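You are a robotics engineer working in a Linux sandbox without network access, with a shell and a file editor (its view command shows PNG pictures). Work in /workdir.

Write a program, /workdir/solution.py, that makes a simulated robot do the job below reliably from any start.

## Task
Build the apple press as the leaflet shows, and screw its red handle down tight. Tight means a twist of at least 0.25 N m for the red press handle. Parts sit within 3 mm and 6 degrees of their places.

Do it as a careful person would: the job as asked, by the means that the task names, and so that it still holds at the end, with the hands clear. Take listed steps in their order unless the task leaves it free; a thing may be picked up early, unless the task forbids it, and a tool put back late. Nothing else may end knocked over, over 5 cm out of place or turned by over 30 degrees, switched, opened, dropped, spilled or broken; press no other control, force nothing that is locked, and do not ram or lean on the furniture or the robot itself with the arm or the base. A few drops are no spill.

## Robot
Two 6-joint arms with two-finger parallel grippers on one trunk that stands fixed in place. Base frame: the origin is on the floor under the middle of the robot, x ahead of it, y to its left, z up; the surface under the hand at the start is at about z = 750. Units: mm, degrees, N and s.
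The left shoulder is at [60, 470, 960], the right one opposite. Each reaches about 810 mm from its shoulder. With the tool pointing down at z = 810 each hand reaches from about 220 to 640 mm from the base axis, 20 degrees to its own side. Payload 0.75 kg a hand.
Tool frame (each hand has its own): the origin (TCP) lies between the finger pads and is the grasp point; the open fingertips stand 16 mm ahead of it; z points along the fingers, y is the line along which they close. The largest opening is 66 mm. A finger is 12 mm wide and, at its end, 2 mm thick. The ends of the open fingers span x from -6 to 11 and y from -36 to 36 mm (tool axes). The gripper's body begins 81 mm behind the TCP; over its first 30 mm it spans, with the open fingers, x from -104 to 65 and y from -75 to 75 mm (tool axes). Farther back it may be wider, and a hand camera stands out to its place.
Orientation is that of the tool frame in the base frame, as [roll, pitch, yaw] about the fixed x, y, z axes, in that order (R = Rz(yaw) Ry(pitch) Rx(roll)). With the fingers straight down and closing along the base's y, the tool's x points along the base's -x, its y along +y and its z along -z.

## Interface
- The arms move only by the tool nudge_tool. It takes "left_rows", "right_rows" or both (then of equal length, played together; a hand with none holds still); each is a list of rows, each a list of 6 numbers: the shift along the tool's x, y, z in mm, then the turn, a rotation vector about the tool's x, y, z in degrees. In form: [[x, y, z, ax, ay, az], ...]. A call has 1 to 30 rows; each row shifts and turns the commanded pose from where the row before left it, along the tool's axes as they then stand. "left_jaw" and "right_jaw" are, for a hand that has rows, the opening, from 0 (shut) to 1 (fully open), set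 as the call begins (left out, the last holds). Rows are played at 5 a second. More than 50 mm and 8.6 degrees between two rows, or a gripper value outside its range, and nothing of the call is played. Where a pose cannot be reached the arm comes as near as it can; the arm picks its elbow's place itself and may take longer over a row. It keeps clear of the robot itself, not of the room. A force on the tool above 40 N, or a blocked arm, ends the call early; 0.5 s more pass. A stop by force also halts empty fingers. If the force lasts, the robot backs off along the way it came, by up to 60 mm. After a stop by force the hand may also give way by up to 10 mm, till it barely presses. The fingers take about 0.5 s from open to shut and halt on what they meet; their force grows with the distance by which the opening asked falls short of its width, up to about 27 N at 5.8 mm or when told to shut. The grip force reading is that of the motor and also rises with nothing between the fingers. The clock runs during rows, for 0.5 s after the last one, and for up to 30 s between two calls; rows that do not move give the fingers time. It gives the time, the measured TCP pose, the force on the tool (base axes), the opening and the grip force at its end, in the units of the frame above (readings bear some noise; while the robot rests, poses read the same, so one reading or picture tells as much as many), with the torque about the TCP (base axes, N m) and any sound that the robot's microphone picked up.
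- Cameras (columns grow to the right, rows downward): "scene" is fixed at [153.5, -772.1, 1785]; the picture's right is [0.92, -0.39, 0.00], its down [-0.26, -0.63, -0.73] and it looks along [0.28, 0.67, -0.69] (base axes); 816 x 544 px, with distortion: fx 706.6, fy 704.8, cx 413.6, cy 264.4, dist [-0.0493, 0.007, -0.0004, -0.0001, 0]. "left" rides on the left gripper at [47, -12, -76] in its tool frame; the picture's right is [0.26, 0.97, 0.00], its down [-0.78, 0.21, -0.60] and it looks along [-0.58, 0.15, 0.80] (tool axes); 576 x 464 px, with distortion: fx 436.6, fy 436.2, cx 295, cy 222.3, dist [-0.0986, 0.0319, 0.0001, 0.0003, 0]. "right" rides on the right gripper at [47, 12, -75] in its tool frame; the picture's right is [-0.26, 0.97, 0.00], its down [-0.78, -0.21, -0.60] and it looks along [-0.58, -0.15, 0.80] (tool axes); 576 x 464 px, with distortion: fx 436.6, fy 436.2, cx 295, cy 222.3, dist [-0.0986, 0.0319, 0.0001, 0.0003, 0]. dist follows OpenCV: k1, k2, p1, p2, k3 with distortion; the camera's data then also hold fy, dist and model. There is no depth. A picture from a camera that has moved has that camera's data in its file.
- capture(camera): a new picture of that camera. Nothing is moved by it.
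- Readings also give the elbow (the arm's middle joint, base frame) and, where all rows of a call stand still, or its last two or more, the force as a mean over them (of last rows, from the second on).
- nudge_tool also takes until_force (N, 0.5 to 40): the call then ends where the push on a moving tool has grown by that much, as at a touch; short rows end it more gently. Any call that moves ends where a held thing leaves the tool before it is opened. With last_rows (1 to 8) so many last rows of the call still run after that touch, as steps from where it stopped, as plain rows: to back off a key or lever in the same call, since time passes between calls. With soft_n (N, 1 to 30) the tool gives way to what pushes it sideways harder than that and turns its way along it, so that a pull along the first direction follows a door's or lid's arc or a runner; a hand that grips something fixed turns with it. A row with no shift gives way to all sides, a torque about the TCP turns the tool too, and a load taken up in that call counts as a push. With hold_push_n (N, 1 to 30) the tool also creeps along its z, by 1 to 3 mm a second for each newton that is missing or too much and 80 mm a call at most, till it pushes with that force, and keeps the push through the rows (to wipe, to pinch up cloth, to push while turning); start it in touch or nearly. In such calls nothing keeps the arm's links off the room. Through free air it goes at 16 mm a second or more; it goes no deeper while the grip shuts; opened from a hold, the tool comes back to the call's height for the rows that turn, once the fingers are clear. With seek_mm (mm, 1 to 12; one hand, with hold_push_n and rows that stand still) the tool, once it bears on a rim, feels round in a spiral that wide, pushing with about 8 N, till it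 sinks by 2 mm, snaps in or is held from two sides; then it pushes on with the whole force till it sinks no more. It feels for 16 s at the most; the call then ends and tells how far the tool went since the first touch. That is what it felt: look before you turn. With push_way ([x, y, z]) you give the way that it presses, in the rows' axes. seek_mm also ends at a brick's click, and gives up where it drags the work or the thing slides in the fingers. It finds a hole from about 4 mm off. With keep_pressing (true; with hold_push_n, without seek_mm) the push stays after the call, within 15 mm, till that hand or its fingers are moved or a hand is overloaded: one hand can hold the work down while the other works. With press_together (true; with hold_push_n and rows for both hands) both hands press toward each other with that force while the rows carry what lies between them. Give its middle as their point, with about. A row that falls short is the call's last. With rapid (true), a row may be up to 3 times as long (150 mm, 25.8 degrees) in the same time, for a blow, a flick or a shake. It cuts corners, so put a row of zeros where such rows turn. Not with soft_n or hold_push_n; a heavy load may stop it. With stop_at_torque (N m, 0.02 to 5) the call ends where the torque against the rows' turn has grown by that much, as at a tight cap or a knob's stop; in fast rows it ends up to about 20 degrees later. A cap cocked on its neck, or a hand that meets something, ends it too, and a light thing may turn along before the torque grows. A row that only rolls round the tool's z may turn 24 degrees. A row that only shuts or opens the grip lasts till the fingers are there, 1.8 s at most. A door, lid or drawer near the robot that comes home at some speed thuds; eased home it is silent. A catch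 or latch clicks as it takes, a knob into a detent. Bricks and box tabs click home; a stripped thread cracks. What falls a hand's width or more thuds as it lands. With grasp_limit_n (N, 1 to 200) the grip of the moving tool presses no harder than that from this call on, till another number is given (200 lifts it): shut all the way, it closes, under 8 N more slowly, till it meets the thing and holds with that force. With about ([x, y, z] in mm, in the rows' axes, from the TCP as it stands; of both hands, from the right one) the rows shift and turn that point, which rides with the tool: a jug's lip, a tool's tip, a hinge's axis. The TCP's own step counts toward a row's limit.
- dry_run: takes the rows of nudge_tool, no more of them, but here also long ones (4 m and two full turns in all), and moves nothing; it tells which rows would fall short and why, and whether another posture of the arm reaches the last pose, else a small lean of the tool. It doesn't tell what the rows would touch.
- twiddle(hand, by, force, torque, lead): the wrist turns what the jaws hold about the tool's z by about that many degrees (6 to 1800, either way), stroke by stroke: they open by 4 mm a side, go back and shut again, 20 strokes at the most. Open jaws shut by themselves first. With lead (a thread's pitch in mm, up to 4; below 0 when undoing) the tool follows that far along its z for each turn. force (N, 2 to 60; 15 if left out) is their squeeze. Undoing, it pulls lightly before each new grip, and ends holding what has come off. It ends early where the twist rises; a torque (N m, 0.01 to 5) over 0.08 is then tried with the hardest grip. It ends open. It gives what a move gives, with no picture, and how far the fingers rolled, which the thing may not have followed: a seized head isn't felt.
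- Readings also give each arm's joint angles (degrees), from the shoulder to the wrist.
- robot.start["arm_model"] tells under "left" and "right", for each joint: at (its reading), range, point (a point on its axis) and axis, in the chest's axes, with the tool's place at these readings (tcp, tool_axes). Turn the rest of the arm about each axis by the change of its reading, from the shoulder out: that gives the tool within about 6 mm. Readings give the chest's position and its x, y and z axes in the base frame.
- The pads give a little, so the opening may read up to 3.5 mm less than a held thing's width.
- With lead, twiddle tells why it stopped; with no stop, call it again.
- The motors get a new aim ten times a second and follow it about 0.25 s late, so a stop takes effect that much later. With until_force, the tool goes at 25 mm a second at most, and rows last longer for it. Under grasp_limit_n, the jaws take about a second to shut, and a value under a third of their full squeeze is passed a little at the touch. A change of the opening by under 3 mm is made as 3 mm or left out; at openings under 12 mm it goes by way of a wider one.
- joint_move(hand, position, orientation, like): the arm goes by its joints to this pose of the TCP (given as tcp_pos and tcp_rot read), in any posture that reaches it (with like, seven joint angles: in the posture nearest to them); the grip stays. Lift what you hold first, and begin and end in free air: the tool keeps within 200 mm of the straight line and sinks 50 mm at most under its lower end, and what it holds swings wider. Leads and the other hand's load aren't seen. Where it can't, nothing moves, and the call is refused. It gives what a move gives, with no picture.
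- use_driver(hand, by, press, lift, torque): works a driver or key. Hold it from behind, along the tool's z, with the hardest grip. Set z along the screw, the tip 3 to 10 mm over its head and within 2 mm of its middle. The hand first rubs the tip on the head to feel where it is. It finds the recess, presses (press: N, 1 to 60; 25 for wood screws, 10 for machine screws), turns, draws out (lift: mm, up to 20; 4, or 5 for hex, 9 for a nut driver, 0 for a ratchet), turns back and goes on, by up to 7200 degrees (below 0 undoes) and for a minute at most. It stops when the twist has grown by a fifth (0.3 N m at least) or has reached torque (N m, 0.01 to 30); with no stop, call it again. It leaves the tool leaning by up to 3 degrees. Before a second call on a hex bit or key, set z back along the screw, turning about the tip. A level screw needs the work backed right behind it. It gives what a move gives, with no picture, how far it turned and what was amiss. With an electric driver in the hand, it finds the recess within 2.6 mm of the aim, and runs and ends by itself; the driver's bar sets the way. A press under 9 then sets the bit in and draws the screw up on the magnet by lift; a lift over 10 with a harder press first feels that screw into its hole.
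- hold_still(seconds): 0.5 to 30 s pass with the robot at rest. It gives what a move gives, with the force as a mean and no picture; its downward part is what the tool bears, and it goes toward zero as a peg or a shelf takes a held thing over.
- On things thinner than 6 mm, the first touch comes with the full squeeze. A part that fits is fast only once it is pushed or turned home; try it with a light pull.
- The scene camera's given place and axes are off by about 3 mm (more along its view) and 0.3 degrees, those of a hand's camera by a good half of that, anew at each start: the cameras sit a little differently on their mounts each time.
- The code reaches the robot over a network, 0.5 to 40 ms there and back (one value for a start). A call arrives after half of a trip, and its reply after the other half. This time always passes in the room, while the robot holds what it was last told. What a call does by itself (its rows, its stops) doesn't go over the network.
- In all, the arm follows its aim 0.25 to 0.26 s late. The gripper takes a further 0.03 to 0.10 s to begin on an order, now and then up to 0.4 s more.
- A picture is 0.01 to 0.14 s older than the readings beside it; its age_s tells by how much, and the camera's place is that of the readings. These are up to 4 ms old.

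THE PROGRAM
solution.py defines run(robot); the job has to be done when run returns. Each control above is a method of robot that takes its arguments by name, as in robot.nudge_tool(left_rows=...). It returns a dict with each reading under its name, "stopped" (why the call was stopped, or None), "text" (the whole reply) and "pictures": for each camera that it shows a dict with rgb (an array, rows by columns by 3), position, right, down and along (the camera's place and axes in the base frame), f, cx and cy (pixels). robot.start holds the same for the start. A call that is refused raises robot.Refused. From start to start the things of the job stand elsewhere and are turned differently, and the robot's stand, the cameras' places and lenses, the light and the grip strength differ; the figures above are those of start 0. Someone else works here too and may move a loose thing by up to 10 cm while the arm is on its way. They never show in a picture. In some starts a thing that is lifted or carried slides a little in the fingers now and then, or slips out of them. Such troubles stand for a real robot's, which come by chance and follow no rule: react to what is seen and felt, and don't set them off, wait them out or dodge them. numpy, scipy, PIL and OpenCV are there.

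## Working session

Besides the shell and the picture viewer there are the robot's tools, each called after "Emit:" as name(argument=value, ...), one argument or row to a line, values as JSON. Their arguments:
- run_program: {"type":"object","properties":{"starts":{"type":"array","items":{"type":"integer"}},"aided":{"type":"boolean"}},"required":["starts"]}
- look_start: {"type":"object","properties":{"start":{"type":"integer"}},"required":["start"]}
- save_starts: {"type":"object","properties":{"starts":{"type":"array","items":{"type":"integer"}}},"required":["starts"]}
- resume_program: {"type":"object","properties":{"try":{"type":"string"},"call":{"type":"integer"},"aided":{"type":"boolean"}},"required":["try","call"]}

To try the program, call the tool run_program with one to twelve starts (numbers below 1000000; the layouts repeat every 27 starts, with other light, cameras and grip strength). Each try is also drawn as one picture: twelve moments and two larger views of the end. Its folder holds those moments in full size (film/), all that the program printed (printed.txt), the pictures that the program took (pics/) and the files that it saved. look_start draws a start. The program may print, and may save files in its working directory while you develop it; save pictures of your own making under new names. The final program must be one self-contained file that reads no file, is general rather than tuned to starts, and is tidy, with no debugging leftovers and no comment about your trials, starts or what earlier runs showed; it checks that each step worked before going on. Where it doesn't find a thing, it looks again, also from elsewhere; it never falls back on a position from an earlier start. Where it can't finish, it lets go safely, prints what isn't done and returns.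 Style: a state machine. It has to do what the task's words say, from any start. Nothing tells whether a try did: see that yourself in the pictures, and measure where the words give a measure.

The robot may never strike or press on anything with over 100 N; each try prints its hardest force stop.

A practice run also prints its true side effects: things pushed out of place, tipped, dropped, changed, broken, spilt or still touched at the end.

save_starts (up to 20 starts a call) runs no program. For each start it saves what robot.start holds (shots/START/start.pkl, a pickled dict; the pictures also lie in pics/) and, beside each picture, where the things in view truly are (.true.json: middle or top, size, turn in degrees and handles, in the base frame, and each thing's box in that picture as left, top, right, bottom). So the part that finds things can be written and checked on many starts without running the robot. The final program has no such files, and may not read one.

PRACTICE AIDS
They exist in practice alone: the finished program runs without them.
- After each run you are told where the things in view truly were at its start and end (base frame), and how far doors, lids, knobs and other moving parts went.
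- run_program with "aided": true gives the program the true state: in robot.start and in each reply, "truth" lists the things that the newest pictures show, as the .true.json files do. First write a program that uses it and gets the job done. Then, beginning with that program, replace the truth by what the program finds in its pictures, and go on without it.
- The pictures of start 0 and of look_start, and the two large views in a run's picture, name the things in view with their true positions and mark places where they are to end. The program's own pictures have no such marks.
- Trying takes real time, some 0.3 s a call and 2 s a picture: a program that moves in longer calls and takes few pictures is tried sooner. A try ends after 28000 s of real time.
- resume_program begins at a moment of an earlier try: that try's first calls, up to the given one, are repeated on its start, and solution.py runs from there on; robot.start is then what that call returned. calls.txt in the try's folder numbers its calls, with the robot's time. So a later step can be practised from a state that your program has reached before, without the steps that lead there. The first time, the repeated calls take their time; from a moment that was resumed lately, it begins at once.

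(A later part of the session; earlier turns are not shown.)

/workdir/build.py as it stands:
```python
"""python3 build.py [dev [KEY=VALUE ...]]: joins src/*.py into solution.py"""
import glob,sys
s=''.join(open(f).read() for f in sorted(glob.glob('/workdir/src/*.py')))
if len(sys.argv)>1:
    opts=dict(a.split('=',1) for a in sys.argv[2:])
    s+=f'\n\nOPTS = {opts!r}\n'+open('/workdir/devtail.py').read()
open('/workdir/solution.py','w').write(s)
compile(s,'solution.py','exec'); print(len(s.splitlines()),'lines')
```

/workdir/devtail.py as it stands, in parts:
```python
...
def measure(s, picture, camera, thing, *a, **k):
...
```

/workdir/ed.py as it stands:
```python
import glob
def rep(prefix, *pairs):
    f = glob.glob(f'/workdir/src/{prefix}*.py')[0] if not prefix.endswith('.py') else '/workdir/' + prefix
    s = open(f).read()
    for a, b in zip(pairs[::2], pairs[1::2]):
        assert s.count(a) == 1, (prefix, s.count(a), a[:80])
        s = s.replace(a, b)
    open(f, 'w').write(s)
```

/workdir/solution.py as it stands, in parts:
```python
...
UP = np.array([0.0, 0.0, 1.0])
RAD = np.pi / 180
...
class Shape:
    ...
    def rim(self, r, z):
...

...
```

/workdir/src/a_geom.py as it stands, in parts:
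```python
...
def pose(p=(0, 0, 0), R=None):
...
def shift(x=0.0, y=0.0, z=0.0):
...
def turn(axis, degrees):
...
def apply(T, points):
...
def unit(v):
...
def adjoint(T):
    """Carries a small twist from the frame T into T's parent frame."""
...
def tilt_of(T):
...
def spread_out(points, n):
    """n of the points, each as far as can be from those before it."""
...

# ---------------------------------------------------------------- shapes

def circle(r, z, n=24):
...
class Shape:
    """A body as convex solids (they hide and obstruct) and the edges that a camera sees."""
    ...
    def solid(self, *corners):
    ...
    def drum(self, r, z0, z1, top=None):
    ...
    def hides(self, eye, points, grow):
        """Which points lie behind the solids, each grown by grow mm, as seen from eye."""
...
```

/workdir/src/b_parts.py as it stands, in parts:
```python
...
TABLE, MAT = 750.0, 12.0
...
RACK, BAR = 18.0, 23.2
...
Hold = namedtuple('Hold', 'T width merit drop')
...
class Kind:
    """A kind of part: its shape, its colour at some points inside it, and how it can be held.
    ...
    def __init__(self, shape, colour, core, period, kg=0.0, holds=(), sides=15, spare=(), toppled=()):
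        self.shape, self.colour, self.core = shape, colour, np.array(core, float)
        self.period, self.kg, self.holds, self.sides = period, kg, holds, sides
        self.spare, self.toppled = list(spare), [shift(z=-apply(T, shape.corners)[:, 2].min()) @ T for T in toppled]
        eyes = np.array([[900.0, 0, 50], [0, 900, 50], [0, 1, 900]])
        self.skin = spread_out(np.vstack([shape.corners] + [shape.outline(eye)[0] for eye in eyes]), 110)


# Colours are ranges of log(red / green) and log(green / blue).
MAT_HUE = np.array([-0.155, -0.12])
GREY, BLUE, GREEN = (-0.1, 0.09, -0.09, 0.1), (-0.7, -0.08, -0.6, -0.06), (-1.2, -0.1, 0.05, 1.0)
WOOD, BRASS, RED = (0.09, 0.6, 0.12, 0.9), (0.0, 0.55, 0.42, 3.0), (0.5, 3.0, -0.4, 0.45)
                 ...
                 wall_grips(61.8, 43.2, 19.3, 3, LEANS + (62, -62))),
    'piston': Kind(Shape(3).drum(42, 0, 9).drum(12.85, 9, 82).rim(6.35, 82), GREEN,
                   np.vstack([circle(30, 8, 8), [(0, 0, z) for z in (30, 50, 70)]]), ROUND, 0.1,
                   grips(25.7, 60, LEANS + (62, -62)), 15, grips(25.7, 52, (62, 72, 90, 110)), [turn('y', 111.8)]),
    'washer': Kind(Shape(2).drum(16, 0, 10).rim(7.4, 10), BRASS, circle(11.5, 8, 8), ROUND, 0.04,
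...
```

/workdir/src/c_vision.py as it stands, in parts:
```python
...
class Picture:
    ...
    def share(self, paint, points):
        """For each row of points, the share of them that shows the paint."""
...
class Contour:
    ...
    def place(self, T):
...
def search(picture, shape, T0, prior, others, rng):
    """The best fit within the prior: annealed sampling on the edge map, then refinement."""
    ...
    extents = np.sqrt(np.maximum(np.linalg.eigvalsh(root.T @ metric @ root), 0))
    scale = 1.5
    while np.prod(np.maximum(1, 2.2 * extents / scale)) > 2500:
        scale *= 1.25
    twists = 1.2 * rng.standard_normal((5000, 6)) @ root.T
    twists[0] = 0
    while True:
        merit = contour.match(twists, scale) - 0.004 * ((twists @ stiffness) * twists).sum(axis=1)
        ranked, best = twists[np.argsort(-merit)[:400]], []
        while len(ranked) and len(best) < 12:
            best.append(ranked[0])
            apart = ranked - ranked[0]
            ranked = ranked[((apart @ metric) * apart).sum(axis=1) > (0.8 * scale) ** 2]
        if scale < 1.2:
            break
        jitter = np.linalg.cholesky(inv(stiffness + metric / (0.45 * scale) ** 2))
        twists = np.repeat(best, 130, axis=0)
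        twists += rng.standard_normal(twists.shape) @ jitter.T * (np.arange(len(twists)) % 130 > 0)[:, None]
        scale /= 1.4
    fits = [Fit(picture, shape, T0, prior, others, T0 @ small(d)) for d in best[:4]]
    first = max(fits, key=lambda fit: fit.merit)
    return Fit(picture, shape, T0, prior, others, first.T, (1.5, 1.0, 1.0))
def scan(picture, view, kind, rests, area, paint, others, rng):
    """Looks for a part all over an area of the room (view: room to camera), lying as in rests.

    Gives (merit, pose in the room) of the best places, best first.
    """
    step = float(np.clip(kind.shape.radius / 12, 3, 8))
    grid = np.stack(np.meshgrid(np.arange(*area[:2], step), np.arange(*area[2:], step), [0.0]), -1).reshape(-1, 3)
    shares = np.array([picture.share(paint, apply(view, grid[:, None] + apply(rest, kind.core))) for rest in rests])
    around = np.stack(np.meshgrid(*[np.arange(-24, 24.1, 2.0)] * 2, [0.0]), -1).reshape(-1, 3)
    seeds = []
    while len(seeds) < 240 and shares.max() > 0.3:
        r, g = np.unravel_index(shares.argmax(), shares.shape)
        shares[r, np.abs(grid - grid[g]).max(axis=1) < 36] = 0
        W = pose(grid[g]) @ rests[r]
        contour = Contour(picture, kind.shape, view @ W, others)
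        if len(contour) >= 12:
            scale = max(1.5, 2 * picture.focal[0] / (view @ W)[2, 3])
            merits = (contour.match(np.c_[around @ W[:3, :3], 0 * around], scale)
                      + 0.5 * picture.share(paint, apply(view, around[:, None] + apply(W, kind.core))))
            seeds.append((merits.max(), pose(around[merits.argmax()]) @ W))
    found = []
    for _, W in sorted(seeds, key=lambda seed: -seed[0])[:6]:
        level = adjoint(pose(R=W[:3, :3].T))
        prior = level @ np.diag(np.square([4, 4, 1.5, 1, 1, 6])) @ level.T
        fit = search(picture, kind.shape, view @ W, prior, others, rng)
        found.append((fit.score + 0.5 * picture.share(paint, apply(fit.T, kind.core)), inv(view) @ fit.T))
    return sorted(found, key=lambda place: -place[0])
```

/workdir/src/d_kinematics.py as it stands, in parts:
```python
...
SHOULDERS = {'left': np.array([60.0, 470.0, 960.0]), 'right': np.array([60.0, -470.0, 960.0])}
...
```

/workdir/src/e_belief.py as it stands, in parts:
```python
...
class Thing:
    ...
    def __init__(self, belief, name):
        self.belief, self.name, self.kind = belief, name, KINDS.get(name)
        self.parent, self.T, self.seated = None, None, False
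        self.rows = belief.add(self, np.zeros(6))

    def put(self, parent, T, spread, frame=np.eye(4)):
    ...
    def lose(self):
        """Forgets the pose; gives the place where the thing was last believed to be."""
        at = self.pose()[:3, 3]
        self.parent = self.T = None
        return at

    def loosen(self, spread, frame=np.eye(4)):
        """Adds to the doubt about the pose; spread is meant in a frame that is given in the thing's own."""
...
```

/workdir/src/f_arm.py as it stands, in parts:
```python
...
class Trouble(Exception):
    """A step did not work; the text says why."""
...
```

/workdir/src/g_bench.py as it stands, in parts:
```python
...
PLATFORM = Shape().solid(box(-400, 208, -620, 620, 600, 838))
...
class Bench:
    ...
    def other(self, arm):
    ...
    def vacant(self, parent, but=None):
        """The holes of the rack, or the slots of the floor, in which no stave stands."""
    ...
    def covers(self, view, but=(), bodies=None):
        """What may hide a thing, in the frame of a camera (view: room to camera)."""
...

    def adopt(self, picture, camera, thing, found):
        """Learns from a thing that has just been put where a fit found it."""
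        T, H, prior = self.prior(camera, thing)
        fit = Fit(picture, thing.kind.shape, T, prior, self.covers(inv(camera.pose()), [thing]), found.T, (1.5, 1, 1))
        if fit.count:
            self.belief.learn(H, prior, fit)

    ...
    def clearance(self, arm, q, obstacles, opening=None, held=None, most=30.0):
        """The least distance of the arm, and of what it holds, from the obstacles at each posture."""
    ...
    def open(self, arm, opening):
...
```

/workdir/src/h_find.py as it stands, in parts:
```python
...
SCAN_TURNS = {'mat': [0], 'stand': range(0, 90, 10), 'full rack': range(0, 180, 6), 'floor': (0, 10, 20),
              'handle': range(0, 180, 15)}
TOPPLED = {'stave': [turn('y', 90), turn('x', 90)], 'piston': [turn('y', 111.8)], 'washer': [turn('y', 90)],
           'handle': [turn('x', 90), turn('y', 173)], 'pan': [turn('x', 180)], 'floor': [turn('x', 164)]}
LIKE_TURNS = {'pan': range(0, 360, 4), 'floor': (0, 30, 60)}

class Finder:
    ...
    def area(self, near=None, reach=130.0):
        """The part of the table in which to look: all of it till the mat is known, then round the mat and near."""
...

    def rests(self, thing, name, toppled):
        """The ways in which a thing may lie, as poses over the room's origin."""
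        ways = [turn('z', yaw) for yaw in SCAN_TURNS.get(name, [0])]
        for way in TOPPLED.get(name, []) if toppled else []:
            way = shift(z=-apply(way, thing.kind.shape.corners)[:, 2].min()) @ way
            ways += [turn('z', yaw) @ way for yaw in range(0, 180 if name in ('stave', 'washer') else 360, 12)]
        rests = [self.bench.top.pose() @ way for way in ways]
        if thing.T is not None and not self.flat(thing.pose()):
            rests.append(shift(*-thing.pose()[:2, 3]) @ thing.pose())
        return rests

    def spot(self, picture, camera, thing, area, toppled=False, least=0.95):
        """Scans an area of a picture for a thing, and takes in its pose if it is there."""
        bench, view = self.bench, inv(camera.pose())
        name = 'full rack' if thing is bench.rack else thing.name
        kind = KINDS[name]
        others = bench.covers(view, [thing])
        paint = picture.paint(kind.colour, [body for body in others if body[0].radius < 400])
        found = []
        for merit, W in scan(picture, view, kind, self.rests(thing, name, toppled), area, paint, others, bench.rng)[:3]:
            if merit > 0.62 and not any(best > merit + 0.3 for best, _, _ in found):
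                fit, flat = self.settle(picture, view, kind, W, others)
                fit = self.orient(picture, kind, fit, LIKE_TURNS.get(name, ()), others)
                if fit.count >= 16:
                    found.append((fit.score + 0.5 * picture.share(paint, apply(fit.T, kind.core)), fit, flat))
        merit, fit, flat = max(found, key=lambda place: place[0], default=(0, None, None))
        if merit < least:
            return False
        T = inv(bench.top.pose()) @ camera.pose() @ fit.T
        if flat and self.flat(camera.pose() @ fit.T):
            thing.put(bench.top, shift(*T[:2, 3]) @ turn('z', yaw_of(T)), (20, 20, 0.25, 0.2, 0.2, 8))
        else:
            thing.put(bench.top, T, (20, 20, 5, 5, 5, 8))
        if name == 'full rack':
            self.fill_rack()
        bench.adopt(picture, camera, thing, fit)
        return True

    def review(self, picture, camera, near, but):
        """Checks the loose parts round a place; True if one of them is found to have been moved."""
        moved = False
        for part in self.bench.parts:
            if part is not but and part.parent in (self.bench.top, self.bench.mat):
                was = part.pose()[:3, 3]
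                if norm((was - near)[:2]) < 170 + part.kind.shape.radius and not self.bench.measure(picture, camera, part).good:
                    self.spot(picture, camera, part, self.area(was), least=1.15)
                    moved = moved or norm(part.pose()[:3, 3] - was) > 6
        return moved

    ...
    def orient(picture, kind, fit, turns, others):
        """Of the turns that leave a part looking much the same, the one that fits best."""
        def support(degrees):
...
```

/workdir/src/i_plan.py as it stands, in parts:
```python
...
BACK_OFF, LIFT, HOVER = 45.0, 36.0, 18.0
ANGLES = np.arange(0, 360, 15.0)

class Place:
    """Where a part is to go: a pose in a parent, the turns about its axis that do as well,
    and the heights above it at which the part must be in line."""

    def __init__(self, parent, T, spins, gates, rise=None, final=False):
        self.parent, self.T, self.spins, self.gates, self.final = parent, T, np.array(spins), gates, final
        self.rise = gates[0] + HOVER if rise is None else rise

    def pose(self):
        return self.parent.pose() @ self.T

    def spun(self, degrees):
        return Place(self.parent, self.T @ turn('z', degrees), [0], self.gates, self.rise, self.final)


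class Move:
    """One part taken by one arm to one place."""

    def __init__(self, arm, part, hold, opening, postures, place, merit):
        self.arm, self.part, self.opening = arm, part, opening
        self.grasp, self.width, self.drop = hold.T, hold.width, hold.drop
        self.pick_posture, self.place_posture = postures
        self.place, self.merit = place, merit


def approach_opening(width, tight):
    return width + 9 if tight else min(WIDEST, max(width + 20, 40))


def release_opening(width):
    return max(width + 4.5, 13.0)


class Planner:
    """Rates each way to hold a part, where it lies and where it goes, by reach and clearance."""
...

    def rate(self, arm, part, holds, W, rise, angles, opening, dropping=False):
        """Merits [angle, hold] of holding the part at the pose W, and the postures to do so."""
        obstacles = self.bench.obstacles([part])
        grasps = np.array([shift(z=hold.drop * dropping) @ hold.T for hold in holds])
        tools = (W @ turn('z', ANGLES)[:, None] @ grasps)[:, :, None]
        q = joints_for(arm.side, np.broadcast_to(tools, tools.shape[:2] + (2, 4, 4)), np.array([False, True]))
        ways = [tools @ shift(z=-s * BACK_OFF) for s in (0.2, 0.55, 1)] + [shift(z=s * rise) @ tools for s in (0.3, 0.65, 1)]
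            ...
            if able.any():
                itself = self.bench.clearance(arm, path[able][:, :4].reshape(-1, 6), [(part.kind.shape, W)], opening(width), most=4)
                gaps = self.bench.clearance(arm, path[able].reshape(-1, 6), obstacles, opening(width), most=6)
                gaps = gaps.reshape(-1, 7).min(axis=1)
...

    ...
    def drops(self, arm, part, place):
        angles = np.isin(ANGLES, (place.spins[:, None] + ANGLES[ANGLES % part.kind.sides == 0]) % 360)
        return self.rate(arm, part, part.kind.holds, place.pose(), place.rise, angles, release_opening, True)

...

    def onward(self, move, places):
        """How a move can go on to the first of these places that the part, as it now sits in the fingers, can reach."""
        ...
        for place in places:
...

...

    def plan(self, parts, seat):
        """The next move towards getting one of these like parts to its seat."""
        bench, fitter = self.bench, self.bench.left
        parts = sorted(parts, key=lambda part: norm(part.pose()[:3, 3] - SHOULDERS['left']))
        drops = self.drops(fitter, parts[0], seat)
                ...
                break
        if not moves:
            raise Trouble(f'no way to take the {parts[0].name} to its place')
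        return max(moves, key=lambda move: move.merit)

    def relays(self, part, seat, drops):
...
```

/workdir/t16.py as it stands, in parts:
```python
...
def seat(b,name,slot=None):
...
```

```bash
cd /workdir && tar czf bak/src_0520.tgz src devtail.py && cat > /tmp/e1.py <<'EOF'
from ed import rep
rep('b_', """    'piston': Kind(Shape(3).drum(42, 0, 9).drum(12.85, 9, 82).rim(6.35, 82), GREEN,
""", """    'piston': Kind(Shape(3).solid(circle(40.3, 0), circle(42, 1.7)).drum(42, 1.7, 8).drum(12.75, 8, 82).rim(6.35, 82), GREEN,
""", "[turn('y', 111.8)]", "[turn('y', 111.6)]",
"""        self.skin = spread_out(np.vstack([shape.corners] + [shape.outline(eye)[0] for eye in eyes]), 110)
""", """        self.skin = spread_out(np.vstack([shape.corners] + [shape.outline(eye)[0] for eye in eyes]), 110)

    def resembles(self, other):
        low, high = np.maximum(self.colour, other.colour)[::2], np.minimum(self.colour, other.colour)[1::2]
        return (high - low).min() > 0.05
""")
s = open('/workdir/src/b_parts.py').read()
s += "END_FOR_END = {'stave': shift(z=90) @ turn('x', 180), 'washer': shift(z=10) @ turn('x', 180)}\n"
open('/workdir/src/b_parts.py', 'w').write(s)

rep('a_', """# ---------------------------------------------------------------- shapes
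""", """def distinct(features, merits, count, apart):
    \"\"\"The indices of the best rows of features that lie apart from each other, best first.\"\"\"
    ranked, best = np.argsort(-merits)[:len(merits) // 4], []
    while len(ranked) and len(best) < count:
        best.append(ranked[0])
        ranked = ranked[norm(features[ranked] - features[ranked[0]], axis=1) > apart]
    return best


# ---------------------------------------------------------------- shapes
""")
rep('c_', """        ranked, best = twists[np.argsort(-merit)[:400]], []
        while len(ranked) and len(best) < 12:
            best.append(ranked[0])
            apart = ranked - ranked[0]
            ranked = ranked[((apart @ metric) * apart).sum(axis=1) > (0.8 * scale) ** 2]
""", """        best = twists[distinct(twists @ np.linalg.cholesky(metric + 1e-6 * np.eye(6)), merit, 12, 0.8 * scale)]
""", """    return sorted(found, key=lambda place: -place[0])
""", '''    return sorted(found, key=lambda place: -place[0])


class Ground:
    """The heights of some bodies' tops over an area, a cell to the square millimetre."""

    def __init__(self, bodies, area, level):
        self.origin, self.size = area[::2], (area[1::2] - area[::2]).astype(int)
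        heights = np.full(self.size[::-1], level, np.float32)
        solids = [apply(T, corners) for shape, T in bodies for corners in shape.solids]
        for corners in sorted(solids, key=lambda corners: corners[:, 2].max()):
            outline = cv2.convexHull((corners[:, :2] - self.origin).round().astype(np.int32))
            cv2.fillConvexPoly(heights, outline, corners[:, 2].max())
        self.heights = cv2.erode(heights, np.ones((3, 3), np.uint8)).T

    def under(self, points):
        cells = np.clip(points[..., :2] - self.origin, 0, self.size - 1).astype(int)
        return self.heights[cells[..., 0], cells[..., 1]]

    def drop(self, kind, W):
        """Lets the poses W down till the part touches; gives how far (mm) its middle then overhangs its support."""
        skin = apply(W, kind.skin)
        gaps = skin[..., 2] - self.under(skin)
        least = gaps.min(axis=1)
        W[:, 2, 3] -= least
        levers = (skin - skin.mean(axis=1, keepdims=True)) @ circle(1, 0, 8).T
        return np.maximum(0, -(levers - 6 * (gaps - least[:, None])[..., None]).max(axis=1).min(axis=1))


def rummage(picture, view, kind, ground, paint, rng):
    """Poses in the room, likeliest first, in which a part lies anyhow on the ground and covers the paint."""
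    spots = rng.uniform([*ground.origin, 0], [*ground.origin + ground.size, kind.shape.radius / 2], (200000, 3))
    spots[:, 2] += ground.under(spots)
    spots, n = spots[picture.share(paint, apply(view, spots)[:, None]) > 0.8], 9000
    if not len(spots):
        return []
    W = (turn('z', rng.uniform(0, 360, n)) @ turn('x', rng.normal(0, 25, n) * rng.integers(2, size=n))
         @ turn('z', rng.uniform(0, 360, n)) @ rng.choice([np.eye(4)] + kind.toppled, n))
    W[:, :3, 3] = rng.choice(spots, n) - np.einsum('nij,nj->ni', W[:, :3, :3], rng.choice(kind.core, n))
    middle, extents = kind.skin.mean(axis=0), kind.skin.std(axis=0)
    for reach in (7, 5, 3, 2, 1.2, 0):
        overhang = ground.drop(kind, W)
        middles, axes = apply(W, middle[None])[:, 0], W[:, :3, :3]
        size = norm(np.einsum('ni,nij->nj', unit(middles - inv(view)[:3, 3]), axes) * extents.min() / extents, axis=1)
        merits = (2 * picture.share(paint, apply(view @ W, kind.core)) - 1) * size ** 0.5 - 0.003 * overhang
        best = distinct(np.c_[middles, (axes * extents @ axes.swapaxes(1, 2)).reshape(-1, 9)], merits, 24, 9 + reach)
        if not reach:
            return [W[k] for k in best if merits[k] > 0]
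        best = np.repeat(best, 120)
        steps = rng.normal(0, reach, (len(best), 6)) * (np.arange(len(best)) % 120 > 0)[:, None]
        W = W[best]
        W[:, :3, :3] = W[:, :3, :3] @ Rotation.from_rotvec(steps[:, 3:] / kind.gyration).as_matrix()
        W[:, :3, 3] = middles[best] + steps[:, :3] - W[:, :3, :3] @ middle
''')
rep('b_', """        self.skin = spread_out(np.vstack([shape.corners] + [shape.outline(eye)[0] for eye in eyes]), 110)
""", """        self.skin = spread_out(np.vstack([shape.corners] + [shape.outline(eye)[0] for eye in eyes]), 110)
        self.gyration = np.sqrt(self.skin.var(axis=0).sum() - self.skin.var(axis=0))
""")
rep('e_', """        self.parent, self.T, self.seated = None, None, False
""", """        self.parent, self.T, self.seated, self.near = None, None, False, None
""", '''        """Forgets the pose; gives the place where the thing was last believed to be."""
        at = self.pose()[:3, 3]
        self.parent = self.T = None
        return at
''', '''        """Forgets the pose, but for the place where the thing was last believed to be."""
        self.near = self.pose()[:3, 3]
        self.parent = self.T = None

    def relabel(self, F):
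        """Goes over to the frame F of a thing that looks the same in it."""
        A, P = adjoint(inv(F)), self.belief.P
        self.T = self.T @ F
        P[self.rows] = A @ P[self.rows]
        P[:, self.rows] = P[:, self.rows] @ A.T
''')
rep('g_', '''    def adopt(self, picture, camera, thing, found):
''', '''    def track(self, picture, camera, thing, spread, frame=np.eye(4), fewest=16):
        """Measures a thing that may have shifted by this spread; that is believed only if it fits clearly better so."""
        T, _, prior = self.prior(camera, thing)
        root, others = adjoint(frame) * spread, self.covers(inv(camera.pose()), [thing])
        near, far = (search(picture, thing.kind.shape, T, P, others, self.rng) for P in (prior, prior + root @ root.T))
        far.good = far.count >= 36 and far.score > max(0.66, near.score + 0.07 * (near.count > 0 and near.surprise < 25))
        if not far.good:
            return self.measure(picture, camera, thing, fewest=fewest)
        thing.loosen(spread, frame)
        self.adopt(picture, camera, thing, far)
        return far

    def adopt(self, picture, camera, thing, found):
''', '''        """Learns from a thing that has just been put where a fit found it."""''', '''        """Learns from a thing that a fit has found."""''')

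rep('h_', """TOPPLED = {'stave': [turn('y', 90), turn('x', 90)], 'piston': [turn('y', 111.8)], 'washer': [turn('y', 90)],
           'handle': [turn('x', 90), turn('y', 173)], 'pan': [turn('x', 180)], 'floor': [turn('x', 164)]}
""", "", '''    def rests(self, thing, name, toppled):
        """The ways in which a thing may lie, as poses over the room's origin."""
        ways = [turn('z', yaw) for yaw in SCAN_TURNS.get(name, [0])]
        for way in TOPPLED.get(name, []) if toppled else []:
            way = shift(z=-apply(way, thing.kind.shape.corners)[:, 2].min()) @ way
            ways += [turn('z', yaw) @ way for yaw in range(0, 180 if name in ('stave', 'washer') else 360, 12)]
        rests = [self.bench.top.pose() @ way for way in ways]
''', '''    def rests(self, thing, name):
        """The ways in which a thing may stand, as poses over the room's origin."""
        rests = [self.bench.top.pose() @ turn('z', yaw) for yaw in SCAN_TURNS.get(name, [0])]
''', "def spot(self, picture, camera, thing, area, toppled=False, least=0.95):", "def spot(self, picture, camera, thing, area, least=0.95):",
"Scans an area of a picture for a thing, and takes in its pose if it is there.", "Scans an area of a picture for a thing that stands on the mat, and takes in its pose if it is there.",
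"self.rests(thing, name, toppled)", "self.rests(thing, name)",
'''    def review(self, picture, camera, near, but):
''', '''    def retrieve(self, picture, camera, part, area, berths):
        """Looks for a part that may lie anyhow in an area, or sit in one of the berths (parent, pose in it)."""
        bench, kind, view = self.bench, part.kind, inv(camera.pose())
        things, others, middle = bench.things([part]), bench.covers(view, [part]), pose(kind.shape.middle)
        alike = [(thing.kind.shape, view @ thing.pose(), 0) for thing in things if thing.kind.resembles(kind)]
        ground = Ground([(thing.kind.shape, thing.pose()) for thing in things], area, bench.mat.pose()[2, 3] - MAT)
        loose = np.r_[3, 3, 3, np.maximum(3 / kind.gyration / RAD, (0, 0, 10))]
        guesses = [(parent, parent.pose() @ T, np.full(6, 1.5)) for parent, T in berths]
        guesses += [(bench.mat, W, loose) for W in rummage(picture, view, kind, ground, picture.paint(kind.colour, alike, 0.45), bench.rng)[:10]]
        paint, found = picture.paint(kind.colour), []
        for parent, W, spread in guesses:
            root = adjoint(middle) * spread
            fit = search(picture, kind.shape, view @ W, root @ root.T, others, bench.rng)
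            fit = self.orient(picture, kind, fit, LIKE_TURNS.get(part.name, ()), others)
            core = apply(fit.T, kind.core)
            seen = ~np.any([shape.hides(inv(T)[:3, 3], apply(inv(T), core), -1.5) for shape, T, _ in others], axis=0)
            if fit.count >= 35 and seen.mean() > 0.3:
                found.append((fit.score + 0.5 * picture.share(paint, core[seen]) + 0.05 * (parent is not bench.mat), fit, parent, spread))
        merit, fit, parent, spread = max(found, key=lambda place: place[0], default=(0, None, None, None))
        if merit < 1.1:
            return False
        part.put(parent, inv(view @ parent.pose()) @ fit.T, 2 * spread, middle)
        bench.adopt(picture, camera, part, fit)
        return True

    def review(self, picture, camera, near, but):
''', "self.spot(picture, camera, part, self.area(was), least=1.15)", "self.spot(picture, camera, part, self.area(was), 1.15)")
EOF
python3 /tmp/e1.py 2>&1 || PYTHONPATH=/workdir python3 /tmp/e1.py; python3 build.py
```

```text
2248 lines
```

```bash
cd /workdir && grep -c "def rummage\|def retrieve\|def track" src/*.py | grep -v ":0"; cat > /tmp/e2.py <<'EOF'
from ed import rep
s = open('/workdir/src/i_plan.py').read()
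a, b = s.index('class Place:'), s.index('def approach_opening')
s = s[:a] + '''class Place:
    """Where a part is to go: an upright frame in a parent, the turns about its axis that do as well,
    the heights above it at which the part must be in line, and how the part rests in the frame."""

    def __init__(self, parent, T, spins, gates, rise=None, final=False, rest=np.eye(4)):
        self.parent, self.T, self.spins, self.gates, self.final = parent, T, np.array(spins), gates, final
        self.rise, self.rest = gates[0] + HOVER if rise is None else rise, rest

    def pose(self):
        return self.parent.pose() @ self.T

    def spun(self, degrees):
        return Place(self.parent, self.T @ turn('z', degrees), [0], self.gates, self.rise, self.final, self.rest)

    def offset(self, part):
        """A part's pose relative to the one that it is to have."""
        return inv(self.pose()) @ part.pose() @ inv(self.rest)

    def holds(self, part):
        off = self.offset(part)
        return norm(off[:2, 3]) < 4 and abs(off[2, 3]) < 3.2 and tilt_of(off) < 4


class Move:
    """One part taken by one arm to one place."""

    def __init__(self, arm, part, hold, opening, postures, place, merit):
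        self.arm, self.part, self.opening = arm, part, opening
        self.grasp, self.width, self.drop = hold.T, hold.width, hold.drop * place.final
        self.pick_posture, self.place_posture = postures
        self.place, self.merit, self.stalls = place, merit, 0


''' + s[b:]
a, b = s.index('    def onward(self'), s.index('    def plan(self')
s = s[:a] + '''    def towards(self, arm, part, holds, starts, place, tight=False):
        """The best move to a place by one of a few holds, which begin at the postures starts; None if none gets there."""
        laid = [hold._replace(T=place.rest @ hold.T) for hold in holds]
        merits, postures = self.rate(arm, part, laid, place.pose(), place.rise, np.isin(ANGLES, place.spins),
                                     release_opening, place.final, False)
        merits += [hold.merit for hold in holds] - np.nan_to_num(np.abs(postures - starts).max(axis=2)) / 60
        a, k = np.unravel_index(merits.argmax(), merits.shape)
        if np.isfinite(merits[a, k]):
            return Move(arm, part, holds[k], approach_opening(holds[k].width, tight), (starts[k], postures[a, k]),
                        place.spun(ANGLES[a]), merits[a, k])
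        return None

    def onward(self, move, places):
        """How a move can go on to the first of these places that the part, as it now sits in the fingers, can reach."""
        hold = Hold(inv(move.part.T), move.width, 0.0, move.drop)
        moves = (self.towards(move.arm, move.part, [hold], move.arm.q[None], place) for place in places)
        return next(filter(None, moves), None)

    def stages(self, part, rest=None):
        """Places where a part can be put down to be taken up anew, the handiest first: standing, or lying as in rest."""
        bench = self.bench
        if part.name == 'stave' and rest is None:
            places = [Place(bench.rack, T, (0, 180), [RACK + 4]) for T in bench.vacant(bench.rack, part)]
        else:
            margin, rest = (12, np.eye(4)) if rest is None else (28, shift(*-apply(rest, part.kind.shape.middle)[:2]) @ rest)
            corners = apply(rest, part.kind.shape.corners) * [1, 1, 0]
            corners = corners[ConvexHull(corners[:, :2]).vertices]
            edge = bench.mat.kind.shape.corners.max(axis=0) - 0.6 * corners[:, 1].max() - 3 - margin
            spots = np.array([shift(x, y) for x in np.arange(-edge[0], edge[0], 15) for y in np.arange(-edge[1], edge[1], 15)])
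            others = [(thing.kind.shape, thing.pose()) for thing in bench.things([part, bench.mat])] + [(PLATFORM, np.eye(4))]
            points = np.vstack([corners * [share, share, 1] + z * UP for share in (1, 0.5) for z in (6, 42)])
            free = np.array([bench.gaps(apply(bench.mat.pose() @ spots @ turn('z', spin), points), np.zeros(len(points)), others) > margin
                             for spin in (ANGLES if np.ptp(norm(corners, axis=1)) > 5 else [0])])
            free = np.broadcast_to(free, (len(ANGLES), len(spots))).T
            places = [Place(bench.mat, T, ANGLES[spins], [5.0], rest=rest) for T, spins in zip(spots, free) if spins.mean() > 0.45]
            if part in (bench.hoop, bench.piston) and not tilt_of(rest):
                places += [Place(bench.rack, shift(0, y, RACK), ANGLES, [5.0]) for y in (67.5, 22.5, -22.5)]
        places.sort(key=lambda place: max(norm(place.pose()[:3, 3] - at) for at in SHOULDERS.values()))
        apart = []
        for place in places:
            if all(norm(place.T[:3, 3] - kept.T[:3, 3]) > 40 for kept in apart):
                apart.append(place)
        return apart[:6]

''' + s[b:]
s += '''
    def rescue(self, part, seat):
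        """A move for a part that lies awkwardly: to stand it up or, failing that, to lay it down in the open."""
        kind, flip = part.kind, END_FOR_END.get(part.name)
        holds, grasps = list(kind.holds) + kind.spare, []
        for F, arm, tight in itertools.product([np.eye(4)] + [flip] * (flip is not None), self.bench.arms, (False, True)):
            merits, postures = self.rate(arm, part, holds, part.pose() @ F, LIFT, ANGLES % kind.sides == 0,
                                         lambda width: approach_opening(width, tight))
            merits += self.bench.rng.random(merits.shape) - tight
            best = [(a, k) for k, a in enumerate(merits.argmax(axis=0)) if np.isfinite(merits[a, k])]
            if best:
                grasps.append((F, arm, tight, [holds[k]._replace(T=turn('z', ANGLES[a]) @ holds[k].T, merit=merits[a, k])
                                               for a, k in best], np.array([postures[at] for at in best])))
        for lying in (False, True):
            moves = []
            for F, arm, tight, chosen, starts in grasps:
                places = self.layings(part, part.pose() @ F) if lying else [seat] * (arm is self.bench.left) + self.stages(part)
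                moves += [(self.towards(arm, part, chosen, starts, place, tight), F) for place in places]
            moves = [(move, F) for move, F in moves if move]
            if moves:
                move, F = max(moves, key=lambda found: found[0].merit)
                part.relabel(F)
                return move
        return None

    def layings(self, part, W):
        """Places in the open where a part, now at the pose W, can be laid down with little turning."""
        for rest in part.kind.toppled:
            rests = rest @ turn('z', np.arange(0, 360, part.kind.sides))
            yield from self.stages(part, rests[(rests[:, 2, :3] @ W[2, :3]).argmax()])[:3]
'''
open('/workdir/src/i_plan.py', 'w').write(s)
rep('i_', '''    def rate(self, arm, part, holds, W, rise, angles, opening, dropping=False):
        """Merits [angle, hold] of holding the part at the pose W, and the postures to do so."""
''', '''    def rate(self, arm, part, holds, W, rise, angles, opening, dropping=False, astride=True):
        """Merits [angle, hold] of holding the part at the pose W, and the postures to do so.

        With astride, the open hand must also keep clear of the part itself.
        """
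''', '''                itself = self.bench.clearance(arm, path[able][:, :4].reshape(-1, 6), [(part.kind.shape, W)], opening(width), most=4)
''', '''                itself = self.bench.clearance(arm, path[able][:, :4].reshape(-1, 6), [(part.kind.shape, W)] * astride,
                                              opening(width), most=4)
''', "place.rise, angles, release_opening, True)", "place.rise, angles, release_opening, place.final)",
'''        """The next move towards getting one of these like parts to its seat."""
        bench, fitter = self.bench, self.bench.left
''', '''        """The next move towards getting one of these like parts to its seat; None if there is none."""
        fitter = self.bench.left
        if tilt_of(parts[0].pose()) > 50:
            return self.rescue(parts[0], seat)
''', '''        if not moves:
            raise Trouble(f'no way to take the {parts[0].name} to its place')
        return max(moves, key=lambda move: move.merit)
''', '''        return max(moves, key=lambda move: move.merit) if moves else self.rescue(parts[0], seat)
''')
EOF
PYTHONPATH=/workdir python3 /tmp/e2.py; python3 build.py
```

```text
src/c_vision.py:1
src/g_bench.py:1
src/h_find.py:1
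2293 lines
```

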